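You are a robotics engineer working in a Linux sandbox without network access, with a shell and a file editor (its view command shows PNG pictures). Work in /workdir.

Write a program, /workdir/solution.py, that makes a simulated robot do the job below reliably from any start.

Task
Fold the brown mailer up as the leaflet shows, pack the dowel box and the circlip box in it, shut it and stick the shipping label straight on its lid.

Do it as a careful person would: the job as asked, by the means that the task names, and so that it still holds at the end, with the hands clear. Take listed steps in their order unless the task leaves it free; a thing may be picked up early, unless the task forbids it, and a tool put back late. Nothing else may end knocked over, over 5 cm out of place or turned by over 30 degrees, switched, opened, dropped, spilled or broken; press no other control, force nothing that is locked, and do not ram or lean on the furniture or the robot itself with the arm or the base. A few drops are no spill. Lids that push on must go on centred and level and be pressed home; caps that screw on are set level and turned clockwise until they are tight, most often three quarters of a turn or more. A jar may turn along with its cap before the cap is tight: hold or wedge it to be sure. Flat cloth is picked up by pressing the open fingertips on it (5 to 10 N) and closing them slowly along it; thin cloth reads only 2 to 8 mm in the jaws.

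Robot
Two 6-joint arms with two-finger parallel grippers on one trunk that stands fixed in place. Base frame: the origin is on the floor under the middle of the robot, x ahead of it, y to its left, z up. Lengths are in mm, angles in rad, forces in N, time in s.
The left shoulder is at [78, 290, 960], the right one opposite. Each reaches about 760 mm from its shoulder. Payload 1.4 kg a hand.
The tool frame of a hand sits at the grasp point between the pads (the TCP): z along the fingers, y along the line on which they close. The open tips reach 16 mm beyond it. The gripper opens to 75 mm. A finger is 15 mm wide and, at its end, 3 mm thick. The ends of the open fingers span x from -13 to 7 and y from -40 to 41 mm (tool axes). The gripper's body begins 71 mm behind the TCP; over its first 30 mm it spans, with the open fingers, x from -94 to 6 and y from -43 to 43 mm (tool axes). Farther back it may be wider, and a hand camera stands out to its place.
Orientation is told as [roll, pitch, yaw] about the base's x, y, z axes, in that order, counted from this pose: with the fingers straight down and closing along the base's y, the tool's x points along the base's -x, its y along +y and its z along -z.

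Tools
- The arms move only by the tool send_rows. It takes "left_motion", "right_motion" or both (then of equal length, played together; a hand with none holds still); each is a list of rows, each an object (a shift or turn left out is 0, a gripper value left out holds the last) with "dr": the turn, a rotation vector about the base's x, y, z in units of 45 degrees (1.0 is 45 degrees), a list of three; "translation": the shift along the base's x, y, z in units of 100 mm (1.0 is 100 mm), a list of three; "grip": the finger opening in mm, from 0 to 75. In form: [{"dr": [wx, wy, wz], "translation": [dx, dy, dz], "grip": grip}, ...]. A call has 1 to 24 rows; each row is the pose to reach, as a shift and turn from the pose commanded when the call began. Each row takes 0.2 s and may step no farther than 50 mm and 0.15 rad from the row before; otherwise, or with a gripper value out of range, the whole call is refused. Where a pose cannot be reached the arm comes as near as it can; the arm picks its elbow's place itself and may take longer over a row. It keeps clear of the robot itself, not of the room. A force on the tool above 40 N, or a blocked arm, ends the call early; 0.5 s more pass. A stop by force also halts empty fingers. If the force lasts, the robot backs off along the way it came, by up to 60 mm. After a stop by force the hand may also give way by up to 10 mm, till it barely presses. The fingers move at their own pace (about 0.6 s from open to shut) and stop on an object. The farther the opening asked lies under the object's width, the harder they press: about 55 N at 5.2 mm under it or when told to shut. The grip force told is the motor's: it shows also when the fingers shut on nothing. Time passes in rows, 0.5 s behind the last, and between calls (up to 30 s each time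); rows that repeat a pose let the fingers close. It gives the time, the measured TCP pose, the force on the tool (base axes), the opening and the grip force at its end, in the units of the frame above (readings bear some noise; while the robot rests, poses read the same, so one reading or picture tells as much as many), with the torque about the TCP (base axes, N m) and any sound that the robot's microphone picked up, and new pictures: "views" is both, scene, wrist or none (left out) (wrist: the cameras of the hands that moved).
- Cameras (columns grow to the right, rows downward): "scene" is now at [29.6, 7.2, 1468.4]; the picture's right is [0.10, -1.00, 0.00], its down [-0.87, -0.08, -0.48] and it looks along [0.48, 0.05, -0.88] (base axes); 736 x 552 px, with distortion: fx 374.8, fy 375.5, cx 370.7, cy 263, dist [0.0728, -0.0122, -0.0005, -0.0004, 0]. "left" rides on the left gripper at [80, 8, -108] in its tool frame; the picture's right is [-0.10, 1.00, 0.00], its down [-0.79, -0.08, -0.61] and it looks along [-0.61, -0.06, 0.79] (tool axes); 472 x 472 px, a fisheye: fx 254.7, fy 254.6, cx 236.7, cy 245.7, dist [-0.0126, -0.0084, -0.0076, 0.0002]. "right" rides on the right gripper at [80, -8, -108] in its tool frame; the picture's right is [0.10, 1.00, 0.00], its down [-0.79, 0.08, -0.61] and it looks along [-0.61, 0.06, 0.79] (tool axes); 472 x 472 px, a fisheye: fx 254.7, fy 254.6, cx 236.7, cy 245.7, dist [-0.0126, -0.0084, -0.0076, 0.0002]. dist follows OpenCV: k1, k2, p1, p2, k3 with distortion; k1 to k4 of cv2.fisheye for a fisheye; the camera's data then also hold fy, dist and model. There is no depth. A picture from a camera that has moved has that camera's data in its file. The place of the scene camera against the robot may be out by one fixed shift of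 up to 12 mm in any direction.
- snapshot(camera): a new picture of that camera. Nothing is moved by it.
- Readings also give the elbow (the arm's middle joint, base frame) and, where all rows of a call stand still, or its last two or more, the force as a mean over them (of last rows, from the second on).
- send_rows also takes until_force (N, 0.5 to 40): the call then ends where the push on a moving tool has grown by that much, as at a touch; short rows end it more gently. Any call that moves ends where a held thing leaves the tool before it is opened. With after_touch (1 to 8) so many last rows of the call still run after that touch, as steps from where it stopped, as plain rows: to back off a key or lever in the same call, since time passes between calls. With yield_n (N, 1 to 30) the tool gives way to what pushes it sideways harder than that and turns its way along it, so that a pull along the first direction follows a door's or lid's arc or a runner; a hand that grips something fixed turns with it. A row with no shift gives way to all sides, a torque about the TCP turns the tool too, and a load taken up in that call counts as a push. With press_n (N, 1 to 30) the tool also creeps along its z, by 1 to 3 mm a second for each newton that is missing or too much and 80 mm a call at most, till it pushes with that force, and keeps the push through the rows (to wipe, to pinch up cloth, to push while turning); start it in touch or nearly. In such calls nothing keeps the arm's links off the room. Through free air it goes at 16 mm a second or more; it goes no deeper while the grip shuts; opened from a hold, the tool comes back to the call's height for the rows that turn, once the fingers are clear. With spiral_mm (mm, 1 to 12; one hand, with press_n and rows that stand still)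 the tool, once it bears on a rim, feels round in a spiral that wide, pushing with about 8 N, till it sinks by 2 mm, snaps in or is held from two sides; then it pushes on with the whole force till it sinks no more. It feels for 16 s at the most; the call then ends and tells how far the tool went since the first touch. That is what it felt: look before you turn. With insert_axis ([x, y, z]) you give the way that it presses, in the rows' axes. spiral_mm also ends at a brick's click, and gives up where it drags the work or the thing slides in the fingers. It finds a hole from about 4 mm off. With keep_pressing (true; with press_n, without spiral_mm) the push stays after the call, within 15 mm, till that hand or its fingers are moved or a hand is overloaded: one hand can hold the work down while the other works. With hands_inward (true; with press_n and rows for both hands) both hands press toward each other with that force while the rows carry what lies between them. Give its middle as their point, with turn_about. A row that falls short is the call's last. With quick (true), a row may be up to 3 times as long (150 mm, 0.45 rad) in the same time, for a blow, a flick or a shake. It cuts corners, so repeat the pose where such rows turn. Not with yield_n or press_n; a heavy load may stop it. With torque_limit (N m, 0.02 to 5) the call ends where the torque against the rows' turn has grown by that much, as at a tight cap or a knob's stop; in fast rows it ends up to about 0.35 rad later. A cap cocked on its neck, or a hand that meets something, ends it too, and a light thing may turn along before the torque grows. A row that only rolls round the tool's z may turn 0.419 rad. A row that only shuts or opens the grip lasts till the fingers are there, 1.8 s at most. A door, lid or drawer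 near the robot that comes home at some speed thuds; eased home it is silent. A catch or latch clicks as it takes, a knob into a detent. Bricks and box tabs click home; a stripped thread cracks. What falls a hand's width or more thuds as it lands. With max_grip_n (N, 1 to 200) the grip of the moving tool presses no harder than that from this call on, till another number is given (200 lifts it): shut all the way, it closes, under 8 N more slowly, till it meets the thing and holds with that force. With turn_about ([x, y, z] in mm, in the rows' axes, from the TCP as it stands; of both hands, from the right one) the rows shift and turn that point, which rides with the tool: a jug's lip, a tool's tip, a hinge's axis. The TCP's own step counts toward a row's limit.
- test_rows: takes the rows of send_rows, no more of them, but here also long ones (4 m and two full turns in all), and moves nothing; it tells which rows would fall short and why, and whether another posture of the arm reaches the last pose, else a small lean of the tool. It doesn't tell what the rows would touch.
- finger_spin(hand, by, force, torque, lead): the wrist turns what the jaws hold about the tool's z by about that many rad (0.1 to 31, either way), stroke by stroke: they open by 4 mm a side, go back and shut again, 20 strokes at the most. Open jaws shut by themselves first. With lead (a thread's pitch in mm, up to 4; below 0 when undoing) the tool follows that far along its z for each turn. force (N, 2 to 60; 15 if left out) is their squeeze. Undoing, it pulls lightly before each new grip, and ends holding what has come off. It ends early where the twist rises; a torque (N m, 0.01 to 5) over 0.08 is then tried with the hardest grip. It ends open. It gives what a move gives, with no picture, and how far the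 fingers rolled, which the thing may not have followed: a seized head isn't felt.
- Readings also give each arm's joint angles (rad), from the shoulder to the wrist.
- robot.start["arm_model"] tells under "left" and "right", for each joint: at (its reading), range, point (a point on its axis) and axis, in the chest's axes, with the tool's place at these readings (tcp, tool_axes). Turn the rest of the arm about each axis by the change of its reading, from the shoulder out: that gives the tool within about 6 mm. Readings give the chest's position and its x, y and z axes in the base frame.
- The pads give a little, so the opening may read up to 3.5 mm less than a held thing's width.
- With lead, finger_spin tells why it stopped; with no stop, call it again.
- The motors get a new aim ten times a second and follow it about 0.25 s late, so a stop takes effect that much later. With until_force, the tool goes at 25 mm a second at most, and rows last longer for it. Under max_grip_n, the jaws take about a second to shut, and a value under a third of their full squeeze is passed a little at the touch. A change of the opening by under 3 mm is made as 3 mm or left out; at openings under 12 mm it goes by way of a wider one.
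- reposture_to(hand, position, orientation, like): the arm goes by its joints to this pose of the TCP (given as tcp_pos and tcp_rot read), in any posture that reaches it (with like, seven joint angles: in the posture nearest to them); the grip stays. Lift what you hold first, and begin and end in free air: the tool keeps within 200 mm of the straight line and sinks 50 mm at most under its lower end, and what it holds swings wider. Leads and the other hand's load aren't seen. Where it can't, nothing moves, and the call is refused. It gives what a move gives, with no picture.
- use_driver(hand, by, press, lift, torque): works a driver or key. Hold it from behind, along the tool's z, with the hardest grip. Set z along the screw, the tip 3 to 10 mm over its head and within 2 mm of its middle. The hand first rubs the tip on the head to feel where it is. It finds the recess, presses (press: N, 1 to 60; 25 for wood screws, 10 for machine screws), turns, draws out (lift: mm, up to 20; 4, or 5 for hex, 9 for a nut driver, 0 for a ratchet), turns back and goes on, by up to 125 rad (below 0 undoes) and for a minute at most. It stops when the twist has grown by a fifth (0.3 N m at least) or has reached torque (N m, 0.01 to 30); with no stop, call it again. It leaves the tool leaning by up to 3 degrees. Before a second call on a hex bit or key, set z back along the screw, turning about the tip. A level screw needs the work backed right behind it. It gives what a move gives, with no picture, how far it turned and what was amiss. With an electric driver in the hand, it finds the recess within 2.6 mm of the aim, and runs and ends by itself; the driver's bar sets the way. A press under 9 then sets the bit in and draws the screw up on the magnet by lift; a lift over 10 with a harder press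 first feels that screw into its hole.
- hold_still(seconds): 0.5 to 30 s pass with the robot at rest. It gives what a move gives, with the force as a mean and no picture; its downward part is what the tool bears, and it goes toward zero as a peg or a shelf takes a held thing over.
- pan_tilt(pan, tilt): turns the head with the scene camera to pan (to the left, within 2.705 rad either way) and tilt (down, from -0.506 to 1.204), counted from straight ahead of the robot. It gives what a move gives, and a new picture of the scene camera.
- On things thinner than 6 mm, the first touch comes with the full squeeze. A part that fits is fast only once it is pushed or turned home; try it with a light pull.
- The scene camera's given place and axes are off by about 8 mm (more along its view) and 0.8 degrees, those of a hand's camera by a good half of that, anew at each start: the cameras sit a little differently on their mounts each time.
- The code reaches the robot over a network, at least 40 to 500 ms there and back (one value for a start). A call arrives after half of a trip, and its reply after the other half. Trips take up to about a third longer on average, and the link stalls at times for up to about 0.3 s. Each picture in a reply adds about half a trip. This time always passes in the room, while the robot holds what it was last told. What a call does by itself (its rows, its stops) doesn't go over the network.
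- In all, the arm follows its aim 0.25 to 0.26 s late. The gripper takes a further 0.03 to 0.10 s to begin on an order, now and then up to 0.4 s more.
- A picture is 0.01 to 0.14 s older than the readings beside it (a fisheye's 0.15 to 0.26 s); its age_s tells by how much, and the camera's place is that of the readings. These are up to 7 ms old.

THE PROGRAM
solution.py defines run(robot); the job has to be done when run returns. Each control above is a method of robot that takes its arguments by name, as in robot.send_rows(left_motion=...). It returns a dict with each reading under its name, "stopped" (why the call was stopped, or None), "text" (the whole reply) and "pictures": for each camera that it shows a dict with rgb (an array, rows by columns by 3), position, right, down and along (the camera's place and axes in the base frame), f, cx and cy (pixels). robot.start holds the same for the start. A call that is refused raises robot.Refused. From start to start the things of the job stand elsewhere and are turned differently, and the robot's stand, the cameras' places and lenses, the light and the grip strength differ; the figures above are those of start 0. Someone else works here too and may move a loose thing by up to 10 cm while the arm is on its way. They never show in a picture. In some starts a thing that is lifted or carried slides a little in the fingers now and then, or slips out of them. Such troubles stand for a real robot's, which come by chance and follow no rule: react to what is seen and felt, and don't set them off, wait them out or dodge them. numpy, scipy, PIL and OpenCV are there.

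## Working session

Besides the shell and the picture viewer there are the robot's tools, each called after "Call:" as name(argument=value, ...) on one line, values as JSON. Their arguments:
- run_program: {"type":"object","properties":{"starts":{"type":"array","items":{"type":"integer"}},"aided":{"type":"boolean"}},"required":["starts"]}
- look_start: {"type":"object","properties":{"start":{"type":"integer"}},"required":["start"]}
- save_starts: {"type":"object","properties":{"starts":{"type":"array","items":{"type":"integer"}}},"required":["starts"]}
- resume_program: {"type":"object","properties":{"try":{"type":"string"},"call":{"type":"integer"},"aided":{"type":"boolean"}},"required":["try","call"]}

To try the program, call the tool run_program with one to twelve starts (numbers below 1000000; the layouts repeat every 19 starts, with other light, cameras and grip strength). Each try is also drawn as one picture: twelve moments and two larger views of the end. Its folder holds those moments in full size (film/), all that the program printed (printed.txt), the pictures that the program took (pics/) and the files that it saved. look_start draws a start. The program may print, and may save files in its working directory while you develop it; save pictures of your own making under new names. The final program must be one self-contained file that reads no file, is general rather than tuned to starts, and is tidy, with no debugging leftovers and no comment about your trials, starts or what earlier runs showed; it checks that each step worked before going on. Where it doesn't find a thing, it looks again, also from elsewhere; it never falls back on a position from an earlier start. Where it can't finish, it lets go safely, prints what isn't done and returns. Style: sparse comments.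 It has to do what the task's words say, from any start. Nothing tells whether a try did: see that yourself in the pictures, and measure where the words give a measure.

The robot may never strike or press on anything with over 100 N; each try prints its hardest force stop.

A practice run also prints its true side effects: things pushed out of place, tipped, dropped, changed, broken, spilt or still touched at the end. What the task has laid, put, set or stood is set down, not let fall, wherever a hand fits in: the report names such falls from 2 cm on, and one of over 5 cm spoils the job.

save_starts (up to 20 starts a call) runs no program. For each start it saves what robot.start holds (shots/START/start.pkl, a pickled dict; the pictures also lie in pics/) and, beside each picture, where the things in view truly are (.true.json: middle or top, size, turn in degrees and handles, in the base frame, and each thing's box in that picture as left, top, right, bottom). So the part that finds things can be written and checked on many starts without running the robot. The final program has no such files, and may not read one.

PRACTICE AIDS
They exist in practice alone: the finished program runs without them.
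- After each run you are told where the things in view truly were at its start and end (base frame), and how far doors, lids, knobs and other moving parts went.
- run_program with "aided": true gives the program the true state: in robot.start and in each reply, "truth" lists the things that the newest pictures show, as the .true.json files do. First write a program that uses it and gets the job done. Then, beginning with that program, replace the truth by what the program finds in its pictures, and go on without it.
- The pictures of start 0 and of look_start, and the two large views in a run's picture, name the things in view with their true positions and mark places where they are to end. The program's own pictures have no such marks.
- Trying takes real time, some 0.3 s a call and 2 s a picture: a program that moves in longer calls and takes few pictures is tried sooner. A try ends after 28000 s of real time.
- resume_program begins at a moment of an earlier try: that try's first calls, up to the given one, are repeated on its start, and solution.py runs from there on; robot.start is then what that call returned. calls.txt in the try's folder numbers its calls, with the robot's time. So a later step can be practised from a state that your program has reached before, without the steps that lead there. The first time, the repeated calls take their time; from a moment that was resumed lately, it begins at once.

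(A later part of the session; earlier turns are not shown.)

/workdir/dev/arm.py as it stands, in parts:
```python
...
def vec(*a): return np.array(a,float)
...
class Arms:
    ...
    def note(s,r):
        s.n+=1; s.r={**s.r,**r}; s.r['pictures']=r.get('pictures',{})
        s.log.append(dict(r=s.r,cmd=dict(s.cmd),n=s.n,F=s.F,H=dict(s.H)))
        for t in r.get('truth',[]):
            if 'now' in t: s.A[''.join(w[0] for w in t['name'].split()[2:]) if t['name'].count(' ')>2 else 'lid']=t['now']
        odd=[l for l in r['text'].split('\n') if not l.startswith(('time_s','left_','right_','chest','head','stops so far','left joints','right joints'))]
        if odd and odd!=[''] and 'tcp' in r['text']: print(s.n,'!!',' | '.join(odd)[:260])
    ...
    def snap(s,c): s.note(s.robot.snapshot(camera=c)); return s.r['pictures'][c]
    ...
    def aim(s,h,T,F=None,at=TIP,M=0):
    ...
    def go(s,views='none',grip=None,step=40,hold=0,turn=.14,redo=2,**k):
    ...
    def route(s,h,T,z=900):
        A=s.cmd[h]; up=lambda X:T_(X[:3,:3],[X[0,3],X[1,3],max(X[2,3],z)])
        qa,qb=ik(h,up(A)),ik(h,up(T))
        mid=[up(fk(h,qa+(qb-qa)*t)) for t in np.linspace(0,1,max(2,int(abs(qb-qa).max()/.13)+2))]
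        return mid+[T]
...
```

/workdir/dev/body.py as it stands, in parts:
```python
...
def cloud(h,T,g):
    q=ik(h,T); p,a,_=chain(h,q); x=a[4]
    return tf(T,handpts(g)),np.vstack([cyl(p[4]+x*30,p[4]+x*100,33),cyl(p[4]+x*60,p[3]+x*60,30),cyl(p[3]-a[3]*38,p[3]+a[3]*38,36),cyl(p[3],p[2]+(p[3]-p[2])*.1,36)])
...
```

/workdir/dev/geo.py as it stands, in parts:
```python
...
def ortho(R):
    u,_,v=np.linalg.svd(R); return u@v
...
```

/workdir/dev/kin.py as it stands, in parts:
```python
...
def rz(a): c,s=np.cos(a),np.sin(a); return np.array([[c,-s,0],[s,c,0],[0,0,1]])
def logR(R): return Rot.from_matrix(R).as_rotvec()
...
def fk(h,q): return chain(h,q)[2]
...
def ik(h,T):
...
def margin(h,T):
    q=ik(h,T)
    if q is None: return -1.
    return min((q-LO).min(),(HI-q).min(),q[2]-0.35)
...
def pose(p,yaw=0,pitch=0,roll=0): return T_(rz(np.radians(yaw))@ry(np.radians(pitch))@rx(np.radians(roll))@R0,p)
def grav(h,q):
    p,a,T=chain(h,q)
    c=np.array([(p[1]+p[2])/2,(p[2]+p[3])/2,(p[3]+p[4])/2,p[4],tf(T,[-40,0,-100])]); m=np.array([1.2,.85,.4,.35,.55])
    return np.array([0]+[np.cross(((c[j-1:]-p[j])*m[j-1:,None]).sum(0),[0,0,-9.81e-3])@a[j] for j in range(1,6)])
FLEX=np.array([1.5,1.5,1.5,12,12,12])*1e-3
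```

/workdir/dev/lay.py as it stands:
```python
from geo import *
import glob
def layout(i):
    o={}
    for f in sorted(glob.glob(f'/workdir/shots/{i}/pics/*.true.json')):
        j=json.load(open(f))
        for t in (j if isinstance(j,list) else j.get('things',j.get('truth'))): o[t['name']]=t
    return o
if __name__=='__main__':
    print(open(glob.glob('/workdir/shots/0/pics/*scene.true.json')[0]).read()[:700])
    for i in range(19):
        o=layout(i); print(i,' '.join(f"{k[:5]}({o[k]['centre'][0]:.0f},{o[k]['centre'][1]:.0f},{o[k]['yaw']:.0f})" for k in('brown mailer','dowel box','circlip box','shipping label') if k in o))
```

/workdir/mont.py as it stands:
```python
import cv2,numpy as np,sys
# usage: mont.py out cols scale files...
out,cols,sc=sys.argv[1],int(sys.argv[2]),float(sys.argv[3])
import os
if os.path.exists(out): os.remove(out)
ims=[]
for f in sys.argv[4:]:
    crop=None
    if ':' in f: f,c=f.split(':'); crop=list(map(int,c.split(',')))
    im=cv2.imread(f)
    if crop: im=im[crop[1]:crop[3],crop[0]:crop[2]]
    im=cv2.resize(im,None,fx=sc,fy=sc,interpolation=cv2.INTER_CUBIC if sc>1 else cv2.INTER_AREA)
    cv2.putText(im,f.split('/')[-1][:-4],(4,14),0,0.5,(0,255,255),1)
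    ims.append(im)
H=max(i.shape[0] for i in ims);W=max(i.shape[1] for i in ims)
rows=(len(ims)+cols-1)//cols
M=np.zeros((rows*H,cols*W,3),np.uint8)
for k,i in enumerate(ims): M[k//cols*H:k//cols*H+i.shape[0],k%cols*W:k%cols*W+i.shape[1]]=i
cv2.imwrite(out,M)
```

View /workdir/v/a.png

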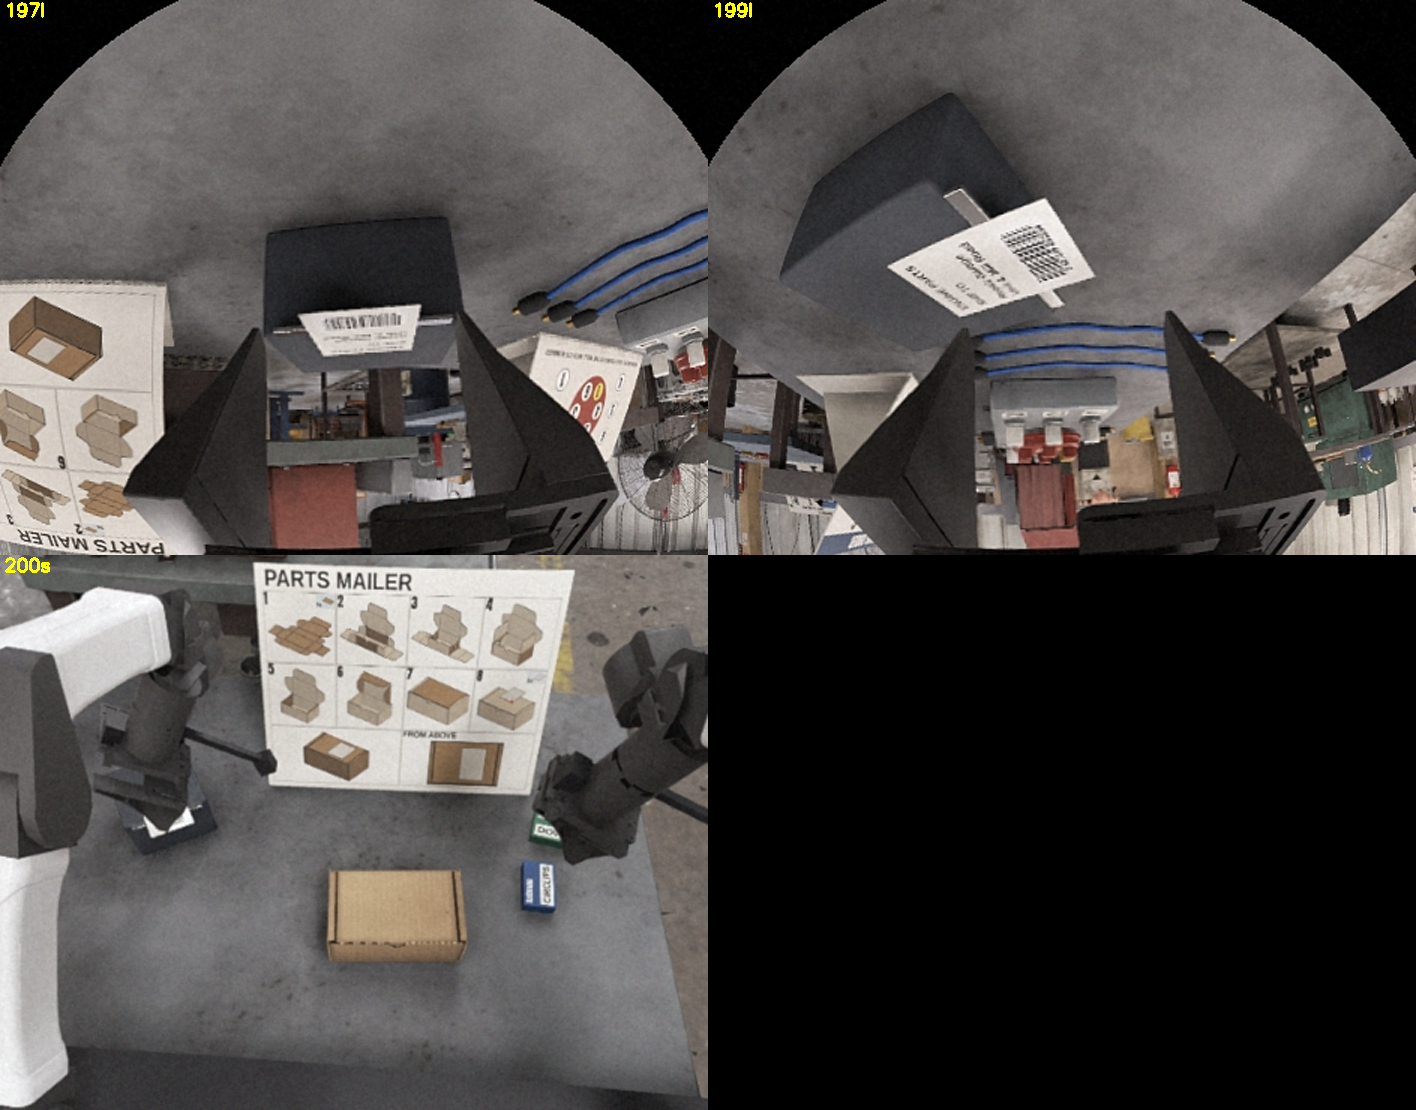

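View /workdir/start0/pics/000_scene.png

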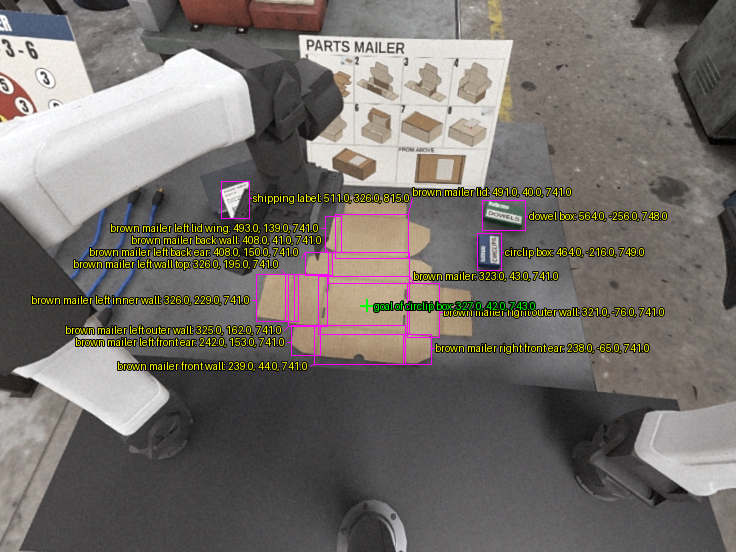

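```bash
cd /workdir && python - <<'E'
import pickle,glob
log=pickle.load(open('runs/080_start0/log.pkl','rb'))
print(len(log))
log=pickle.load(open('runs/081_start0/log.pkl','rb'))
for l in log[-2:]:
    print(l['n'],[ (t['name'],{k:v for k,v in t.items() if k not in('name','box','axis','pivot','moves','shut_open')}) for t in l['r']['truth'] if 'now' not in t])
E
tail -30 runs/081_start0/printed.txt | cut -c1-600; python dev/lay.py | tail -19; python -c "
import pickle,numpy as np
np.set_printoptions(precision=3,suppress=True)
c=pickle.load(open('dev/cal0.pkl','rb'))
for h in c: print(h,c[h]['base'],np.degrees(c[h]['off']),c[h]['C'])
s=pickle.load(open('shots/0/start.pkl','rb')); print(s.keys()); print({k:v for k,v in s['pictures']['scene'].items() if k!='rgb'})
"
```

```text
2
199 [('brown mailer', {'centre': [388.0, -11.0, 741.0], 'size': [176.0, 108.0, 3.0], 'yaw': -86.0, 'tilt': 0, 'foot_top_z': [740.0, 743.0]}), ('dowel box', {'centre': [564.0, -256.0, 748.0], 'size': [85.0, 50.0, 17.0], 'yaw': -102.0, 'tilt': 0, 'foot_top_z': [740.0, 757.0]}), ('circlip box', {'centre': [464.0, -216.0, 749.0], 'size': [75.0, 45.0, 18.0], 'yaw': -3.0, 'tilt': 0, 'foot_top_z': [740.0, 758.0]}), ('shipping label', {'centre': [511.0, 326.0, 815.0], 'size': [60.0, 80.0, 0.0], 'yaw': -60.0, 'tilt': 0, 'foot_top_z': [815.0, 816.0]}), ('label feeder', {'centre': [549.0, 348.0, 777.0], 'size': [120.0, 118.0, 75.0], 'yaw': -60.0, 'tilt': 0, 'foot_top_z': [740.0, 815.0]})]
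200 [('brown mailer', {'centre': [388.0, -11.0, 741.0], 'size': [176.0, 108.0, 3.0], 'yaw': -86.0, 'tilt': 0, 'foot_top_z': [740.0, 743.0]}), ('dowel box', {'centre': [564.0, -256.0, 748.0], 'size': [85.0, 50.0, 17.0], 'yaw': -102.0, 'tilt': 0, 'foot_top_z': [740.0, 757.0]}), ('circlip box', {'centre': [464.0, -216.0, 749.0], 'size': [75.0, 45.0, 18.0], 'yaw': -3.0, 'tilt': 0, 'foot_top_z': [740.0, 758.0]}), ('shipping label', {'centre': [511.0, 326.0, 815.0], 'size': [60.0, 80.0, 0.0], 'yaw': -60.0, 'tilt': 0, 'foot_top_z': [815.0, 816.0]}), ('label feeder', {'centre': [549.0, 348.0, 777.0], 'size': [120.0, 118.0, 75.0], 'yaw': -60.0, 'tilt': 0, 'foot_top_z': [740.0, 815.0]})]
restored 0.0006000000000000449 191 /workdir/runs/080_start0/cmd.pkl
194 !! left hand out of reach, approached as far as the arm can: row 1 (row 1: joint 4 at its end (1 is at the shoulder); short by 19.0 mm and 0.0 rad)
LIMIT left [491. 299. 862.] [ -6.  56.  52.  94.  28. 132.]
198 !! left hand out of reach, approached as far as the arm can: row 13 (row 13: joint 6 at its end (1 is at the shoulder); short by 3.0 mm and 0.07 rad)
[{'name': 'shipping label', 'centre': [511.0, 326.0, 815.0], 'size': [60.0, 80.0, 0.0], 'yaw': -60.0, 'tilt': 0, 'foot_top_z': [815.0, 816.0]}, {'name': 'label feeder', 'centre': [549.0, 348.0, 777.0], 'size': [120.0, 118.0, 75.0], 'yaw': -60.0, 'tilt': 0, 'foot_top_z': [740.0, 815.0]}]
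real 20
0 brown(323,43,-91) dowel(564,-256,-102) circl(464,-216,-3) shipp(511,326,-60)
1 brown(459,17,153) dowel(549,-294,144) circl(353,-437,-11) shipp(518,240,-90)
2 brown(426,-30,-83) dowel(580,-194,133) circl(374,-335,-161) shipp(502,404,-96)
3 brown(405,-4,164) dowel(577,-271,-169) circl(307,-302,154) shipp(455,355,-127)
4 brown(354,-57,-100) dowel(518,-352,-79) circl(320,-363,-121) shipp(444,198,-74)
5 brown(460,105,-105) dowel(629,-118,-35) circl(600,-224,-100) shipp(566,466,-122)
6 brown(277,10,-81) dowel(508,-240,139) circl(401,-318,117) shipp(383,297,-53)
7 brown(445,-102,-71) dowel(648,-342,105) circl(553,-357,-104) shipp(648,209,-105)
8 brown(363,-17,-109) dowel(456,-320,109) circl(302,-329,-26) shipp(492,254,-79)
9 brown(385,-100,-94) dowel(484,-343,98) circl(658,-277,8) shipp(639,240,-110)
10 brown(251,-86,-64) dowel(408,-221,-75) circl(539,-240,-155) shipp(429,332,-82)
11 brown(439,31,-83) dowel(637,-212,139) circl(529,-292,0) shipp(578,273,-69)
12 brown(341,-92,-82) dowel(571,-263,113) circl(466,-300,80) shipp(381,283,-91)
13 brown(409,54,119) dowel(445,-316,100) circl(320,-271,-19) shipp(598,270,-63)
14 brown(361,82,-99) dowel(506,-224,76) circl(394,-245,63) shipp(527,322,-109)
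15 brown(468,-63,-106) dowel(565,-263,-56) circl(450,-364,-145) shipp(529,252,-91)
16 brown(404,63,-87) dowel(544,-181,94) circl(639,-194,-110) shipp(513,364,-109)
17 brown(300,-19,-116) dowel(412,-333,10) circl(279,-326,-120) shipp(496,179,-66)
18 brown(416,19,-56) dowel(567,-270,43) circl(428,-331,-108) shipp(535,308,-95)
left [-4.856 -6.626 -0.996] [-0.212 -1.405  0.147 -1.347  1.583 -5.386] [[  -0.1     -0.786   -0.61    77.153]
 [   0.995   -0.079   -0.062    7.114]
 [   0.001   -0.613    0.79  -107.181]
 [   0.       0.       0.       1.   ]]
right [-5.438  1.396  1.383] [ 1.435 -0.86   0.021 -2.093 -3.877 -0.779] [[   0.095   -0.782   -0.616   81.98 ]
 [   0.995    0.071    0.064   -9.242]
 [  -0.006   -0.619    0.785 -112.889]
 [   0.       0.       0.       1.   ]]
dict_keys(['stopped', 'text', 'time_s', 'left_tcp_pos', 'left_tcp_rot', 'left_force', 'left_moment', 'left_finger_gap', 'left_grip_force', 'left_joint angles', 'left_elbow', 'right_tcp_pos', 'right_tcp_rot', 'right_force', 'right_moment', 'right_finger_gap', 'right_grip_force', 'right_joint angles', 'right_elbow', 'chest position', 'chest axes', 'head pan, tilt', 'pictures', 'arm_model'])
{'position': array([  29.6,    7.2, 1468.4]), 'right': array([ 0.095, -0.996,  0.   ]), 'down': array([-0.873, -0.084, -0.48 ]), 'along': array([ 0.478,  0.046, -0.877]), 'f': 374.8, 'cx': 370.7, 'cy': 263.0, 'fy': 375.5, 'dist': array([ 0.073, -0.012, -0.001, -0.   ,  0.   ]), 'model': 'radial', 'age_s': 0.036}
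```

```bash
cd /workdir && python mont.py v/a.png 5 0.55 $(for i in $(seq 0 18); do echo $(ls shots/$i/pics/*scene.png):60,20,680,420; done)
```

```text
(no output)
```

View /workdir/v/a.png

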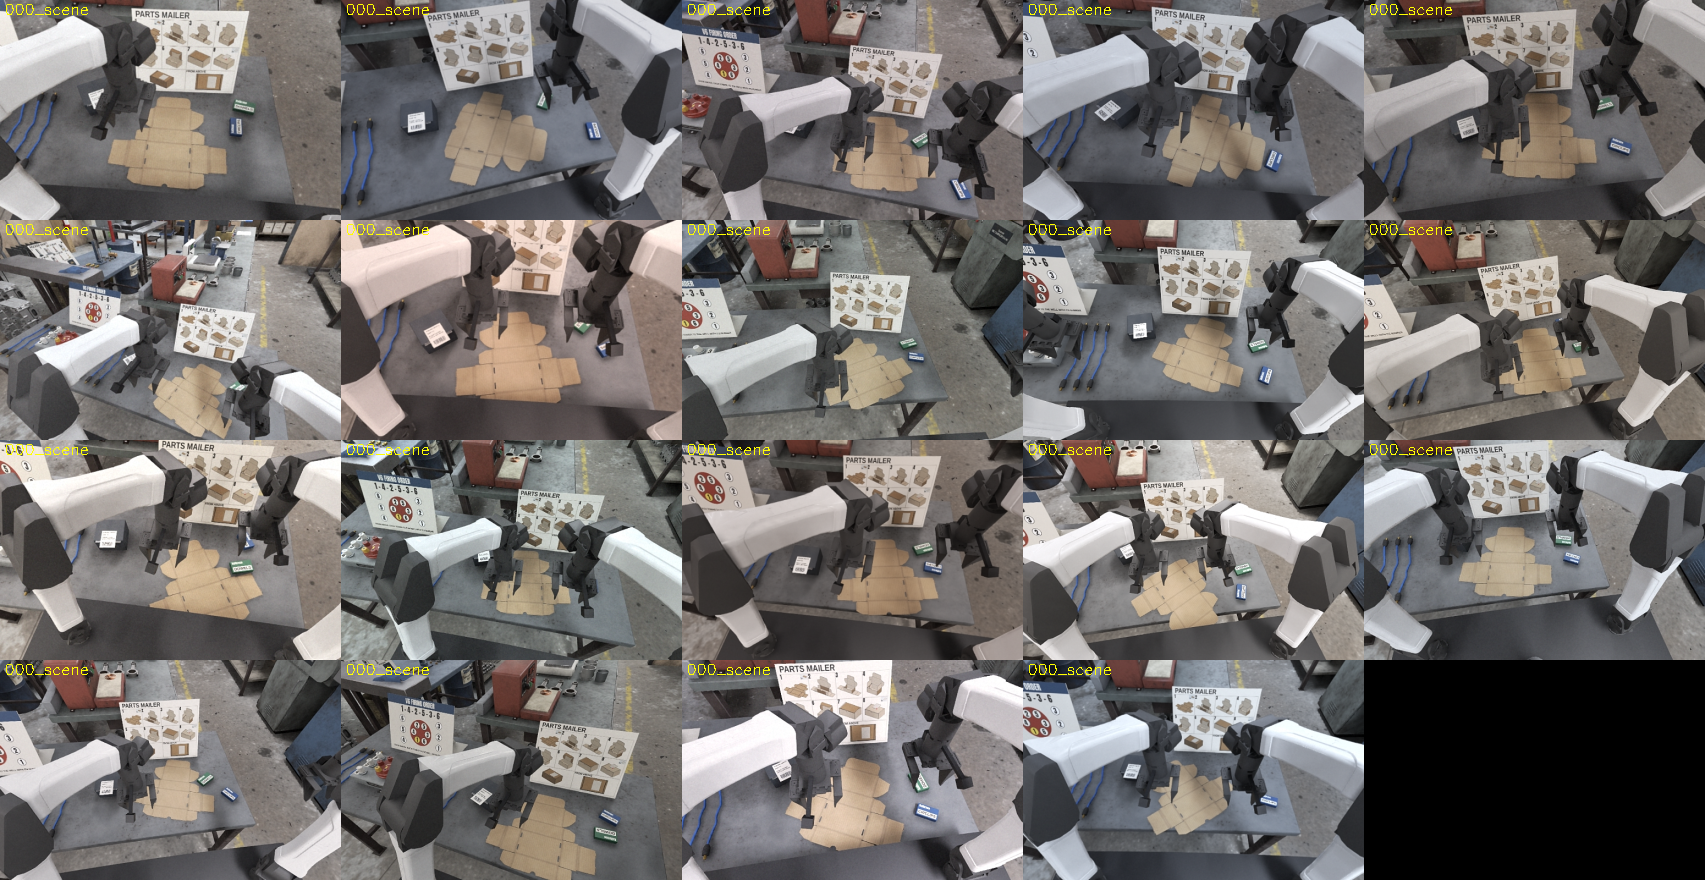

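```bash
cd /workdir && cat > solution.py <<'E'
import sys; sys.path.insert(0,'/workdir/dev')
from steps import *
CAL=[((0,150,110),(-90,-5,0)),((-40,130,90),(-95,-30,20)),((60,135,100),(-125,-15,-22)),((40,140,130),(-70,15,-10)),
     ((-40,135,110),(-30,-20,-22)),((-60,150,120),(-5,10,20)),((-30,130,90),(-15,-25,25)),((0,130,95),(-80,-35,-20))]
@wrap
def run(d):
    t0=time.time(); print('t0',t0%10000)
    for h in SIDE: d.cal[h].update(base=np.zeros(3),off=np.zeros(6))
    c=[t for t in d.r['truth'] if t['name']=='brown mailer']
    P={h:d.route(h,d.aim(h,pose([250,430*s,1000],0,0)),950) for h,s in SIDE.items()}
    n=max(len(v) for v in P.values()); d.go(**{h:v+[v[-1]]*(n-len(v)) for h,v in P.items()},grip=75)
    if type(d.robot).__name__!='Fake': d.note(d.robot.pan_tilt(pan=0,tilt=1.08))
    c=vec(*([t for t in d.r['truth'] if t['name']=='brown mailer'] or c)[0]['centre']); c=vec(np.clip(c[0],340,430),c[1],740)
    for p,o in CAL:
        d.go(**{h:[d.aim(h,pose(c+vec(*p)*[1,s,1],o[0]*s,o[1],o[2]*s))] for h,s in SIDE.items()},hold=2,views='wrist')
    d.snap('scene'); print('t1',time.time()%10000,d.r['time_s'])
E
for m in 323,43,-91 460,105,-105 251,-86,-64 445,-102,-71; do M=$m python dev/dry.py; done
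```

```text
t0 1406.260317325592
LIMIT right [400. -92. 840.] [32. 56. 55. 91. 13. 98.]
DRY limit 4 7 right [32. 56. 55. 91. 13. 98.]
DRY limit 4 8 right [32. 56. 55. 91. 13. 98.]
DRY limit 4 9 right [32. 56. 55. 91. 13. 98.]
DRY call 4: hands gap 17 body height 135 plate 60
LIMIT right [380. -97. 870.] [36. 54. 54. 89.  0. 33.]
DRY limit 5 0 right [33. 55. 56. 90. 12. 90.]
DRY limit 5 1 right [34. 54. 57. 88. 10. 81.]
DRY limit 5 7 right [36. 54. 54. 89.  0. 33.]
DRY limit 5 8 right [36. 54. 54. 89.  0. 33.]
DRY limit 5 9 right [36. 54. 54. 89.  0. 33.]
DRY call 5: hands gap 1 body height 160 plate 99
DRY call 6: hands gap 7 body height 153 plate 39
DRY call 7: hands gap 4 body height 162 plate 41
DRY call 8: hands gap 1 body height 119 plate 0
DRY call 9: hands gap 2 body height 113 plate 0
t1 1412.7070717811584 22.7
real 6
dry ok 10 calls 23 s
t0 1413.4314107894897
LIMIT left [490. 240. 840.] [ -12.   71.   26.  108.   -4. -117.]
real 3
t0 1416.8211550712585
LIMIT left [400.  49. 840.] [-37.  65.  37.  99. -15. -94.]
DRY limit 4 7 left [-37.  65.  37.  99. -15. -94.]
DRY limit 4 8 left [-37.  65.  37.  99. -15. -94.]
DRY limit 4 9 left [-37.  65.  37.  99. -15. -94.]
DRY call 4: hands gap 20 body height 135 plate 60
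LIMIT left [380.  54. 870.] [-40.  66.  31. 100.  -1. -29.]
DRY limit 5 0 left [-37.  64.  39.  97. -13. -86.]
DRY limit 5 1 left [-38.  63.  40.  96. -12. -77.]
DRY limit 5 2 left [-38.  62.  40.  95. -10. -69.]
DRY limit 5 3 left [-39.  62.  40.  95.  -9. -61.]
DRY limit 5 4 left [-39.  63.  38.  95.  -7. -53.]
DRY limit 5 5 left [-40.  63.  37.  96.  -5. -45.]
DRY limit 5 6 left [-40.  65.  34.  98.  -3. -37.]
DRY limit 5 7 left [-40.  66.  31. 100.  -1. -29.]
DRY limit 5 8 left [-40.  66.  31. 100.  -1. -29.]
DRY limit 5 9 left [-40.  66.  31. 100.  -1. -29.]
DRY call 5: hands gap 1 body height 161 plate 99
DRY call 6: hands gap 11 body height 153 plate 41
DRY call 7: hands gap 5 body height 163 plate 44
DRY call 8: hands gap 0 body height 120 plate 0
DRY call 9: hands gap 1 body height 113 plate 0
t1 1423.3098480701447 22.7
real 6
dry ok 10 calls 23 s
t0 1424.0275740623474
real 3
Traceback (most recent call last):
  File "/workdir/dev/dry.py", line 48, in <module>
    runpy.run_path('/workdir/solution.py')['run'](f); print('dry ok',f.n,'calls',round(f.t),'s')
    ~~~~~~~~~~~~~~~~~~~~~~~~~~~~~~~~~~~~~~~~~~~~~^^^
  File "/workdir/dev/steps.py", line 29, in run
    try: body(d)
         ~~~~^^^
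  File "/workdir/solution.py", line 15, in run
    d.go(**{h:[d.aim(h,pose(c+vec(*p)*[1,s,1],o[0]*s,o[1],o[2]*s))] for h,s in SIDE.items()},hold=2,views='wrist')
               ~~~~~^^^^^^^^^^^^^^^^^^^^^^^^^^^^^^^^^^^^^^^^^^^^^^
  File "/workdir/dev/arm.py", line 39, in aim
    assert q is not None,('unreach',h,T[:3,3])
           ^^^^^^^^^^^^^
AssertionError: ('unreach', 'right', array([490., -30., 840.]))
Traceback (most recent call last):
  File "/workdir/dev/dry.py", line 48, in <module>
    runpy.run_path('/workdir/solution.py')['run'](f); print('dry ok',f.n,'calls',round(f.t),'s')
    ~~~~~~~~~~~~~~~~~~~~~~~~~~~~~~~~~~~~~~~~~~~~~^^^
  File "/workdir/dev/steps.py", line 29, in run
    try: body(d)
         ~~~~^^^
  File "/workdir/solution.py", line 15, in run
    d.go(**{h:[d.aim(h,pose(c+vec(*p)*[1,s,1],o[0]*s,o[1],o[2]*s))] for h,s in SIDE.items()},hold=2,views='wrist')
               ~~~~~^^^^^^^^^^^^^^^^^^^^^^^^^^^^^^^^^^^^^^^^^^^^^^
  File "/workdir/dev/arm.py", line 39, in aim
    assert q is not None,('unreach',h,T[:3,3])
           ^^^^^^^^^^^^^
AssertionError: ('unreach', 'left', array([490.,  33., 840.]))
```

```bash
cd /workdir && cat > /tmp/des.py <<'E'
import sys; sys.path.insert(0,'/workdir/dev')
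from arm import *
import body
rng=np.random.default_rng(0); h='left'
C0=T_(ortho(np.array([[-.1,1,0],[-.79,-.08,-.61],[-.61,-.06,.79]]).T),[80,8,-108])
def model(x,q): return T_(None,x[:3])@fk(h,q+x[3:9]+x[15]*FLEX*grav(h,q))
def dT(A,B): return np.r_[A[:3,3]-B[:3,3],logR(A[:3,:3]@B[:3,:3].T)]
def Jc(q):
    f=lambda x:model(x,q)@C0@T_(rv(x[12:15]),x[9:12]); x=np.zeros(16); x[15]=1
    return np.array([dT(f(x+1e-4*e),f(x))/1e-4 for e in np.eye(16)]).T
def Jt(q):
    f=lambda x:tf(model(x,q),CA); x=np.zeros(16); x[15]=1
    return np.array([(f(x+1e-4*e)-f(x))/1e-4 for e in np.eye(16)]).T
work=[]
for X,Y,z,o in [(-52,-115,3,(-83,16,12)),(-52,-54,42,(-90,-30,0)),(-124,84,18,(-90,-30,0)),(-124,-84,18,(-90,-30,0)),(-215,8,3,(-7,16,-12)),(-85,20,24,(0,-46,0)),(-62,54,120,(-90,-55,0))]:
    for a in(-112,-92):
        T=T_(rz(np.radians(a+90)),[365,20,740])@pose(rz(-np.pi/2)@vec(X,Y,z),*o)@T_(None,-CA); q=ik(h,T)
        if q is not None: work.append(Jt(q))
print(len(work))
cand=[]
while len(cand)<400:
    p=[rng.uniform(280,460),rng.uniform(60,200),rng.uniform(830,900)]; o=(rng.uniform(-140,10),rng.uniform(-40,20),rng.uniform(-35,35))
    T=pose(p,*o)
    if margin(h,T)<.2: continue
    C=T@C0; v=vec(375,0,740)-C[:3,3]; n=np.linalg.norm(v)
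    if v@C[:3,2]/n<np.cos(.42) or n>370: continue
    P=np.vstack(body.cloud(h,T,75))
    if P[:,1].min()<25 or P[:,2].min()<828 or P[:,0].max()>560 or np.hypot(np.maximum(P[:,0]-160,0),np.maximum(abs(P[:,2]-885)-8,0)).min()<45: continue
    J=Jc(ik(h,T))/np.array([1,1,1,.005,.005,.005])[:,None]; cand.append((np.round(p),np.round(o),J.T@J))
I0=np.diag(1/np.array([5]*3+[.03]*3+[.05]*3+[4]*3+[.008]*3+[.15])**2)
def cost(S):
    P=np.linalg.inv(I0+sum(cand[i][2] for i in S)); return np.sqrt(np.mean([np.trace(J@P@J.T) for J in work]))
for n in(3,4,5,6,8):
    S=list(rng.integers(0,400,n))
    for it in range(3):
        for k in range(n): S[k]=min(range(400),key=lambda i:cost(S[:k]+[i]+S[k+1:]))
    print(n,round(cost(S),2),sorted([(tuple(cand[i][1].astype(int).tolist()),tuple(cand[i][0].astype(int).tolist())) for i in S]))
E
time python /tmp/des.py
```

```text
14
3 2.38 [((-123, -38, 33), (375, 195, 867)), ((-82, 13, -11), (397, 197, 858)), ((7, -1, -5), (281, 117, 854))]
4 1.97 [((-123, -38, 33), (375, 195, 867)), ((-113, -7, -12), (400, 142, 854)), ((-87, -5, 35), (345, 149, 883)), ((0, 11, -17), (378, 85, 869))]
5 1.8 [((-123, -38, 33), (375, 195, 867)), ((-111, 15, 28), (430, 172, 872)), ((-92, -5, -12), (413, 156, 888)), ((-54, -39, -33), (313, 190, 870)), ((7, -1, -5), (281, 117, 854))]
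6 1.65 [((-123, -38, 33), (375, 195, 867)), ((-111, 15, 28), (430, 172, 872)), ((-92, -5, -12), (413, 156, 888)), ((-54, -39, -33), (313, 190, 870)), ((-3, 18, -14), (353, 107, 877)), ((7, -1, -5), (281, 117, 854))]
8 1.44 [((-125, -3, -4), (454, 193, 853)), ((-123, -38, 33), (375, 195, 867)), ((-111, 15, 28), (430, 172, 872)), ((-92, -5, -12), (413, 156, 888)), ((-87, -5, 35), (345, 149, 883)), ((-54, -39, -33), (313, 190, 870)), ((-3, 18, -14), (353, 107, 877)), ((7, -1, -5), (281, 117, 854))]
real	0m12.559s
user	0m12.617s
sys	0m0.124s
```

```bash
cd /workdir && cat > solution.py <<'E'
import sys; sys.path.insert(0,'/workdir/dev')
from steps import *
CAL=[((7,-1,-5),(281,117,854)),((-3,18,-14),(353,107,877)),((-54,-39,-33),(313,190,870)),((-92,-5,-12),(413,156,888)),((-125,-3,-4),(454,193,853)),((-111,15,28),(430,172,872)),((-123,-38,33),(375,195,867)),((-87,-5,35),(345,149,883))]
@wrap
def run(d):
    t0=time.time(); print('t0',t0%10000)
    for h in SIDE: d.cal[h].update(base=np.zeros(3),off=np.zeros(6))
    P={h:d.route(h,d.aim(h,pose([230,440*s,1000],0,0)),950) for h,s in SIDE.items()}
    n=max(len(v) for v in P.values()); d.go(**{h:v+[v[-1]]*(n-len(v)) for h,v in P.items()},grip=75)
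    if type(d.robot).__name__!='Fake': d.note(d.robot.pan_tilt(pan=0,tilt=1.08))
    for o,p in CAL:
        d.go(**{h:[d.aim(h,pose(vec(*p)*[1,s,1],o[0]*s,o[1],o[2]*s))] for h,s in SIDE.items()},hold=1,views='wrist')
    d.snap('scene'); print('t1',time.time()%10000,d.r['time_s'])
E
python dev/dry.py
```

```text
t0 1481.0581603050232
t1 1485.2231981754303 19.1
real 4
dry ok 10 calls 19 s
```

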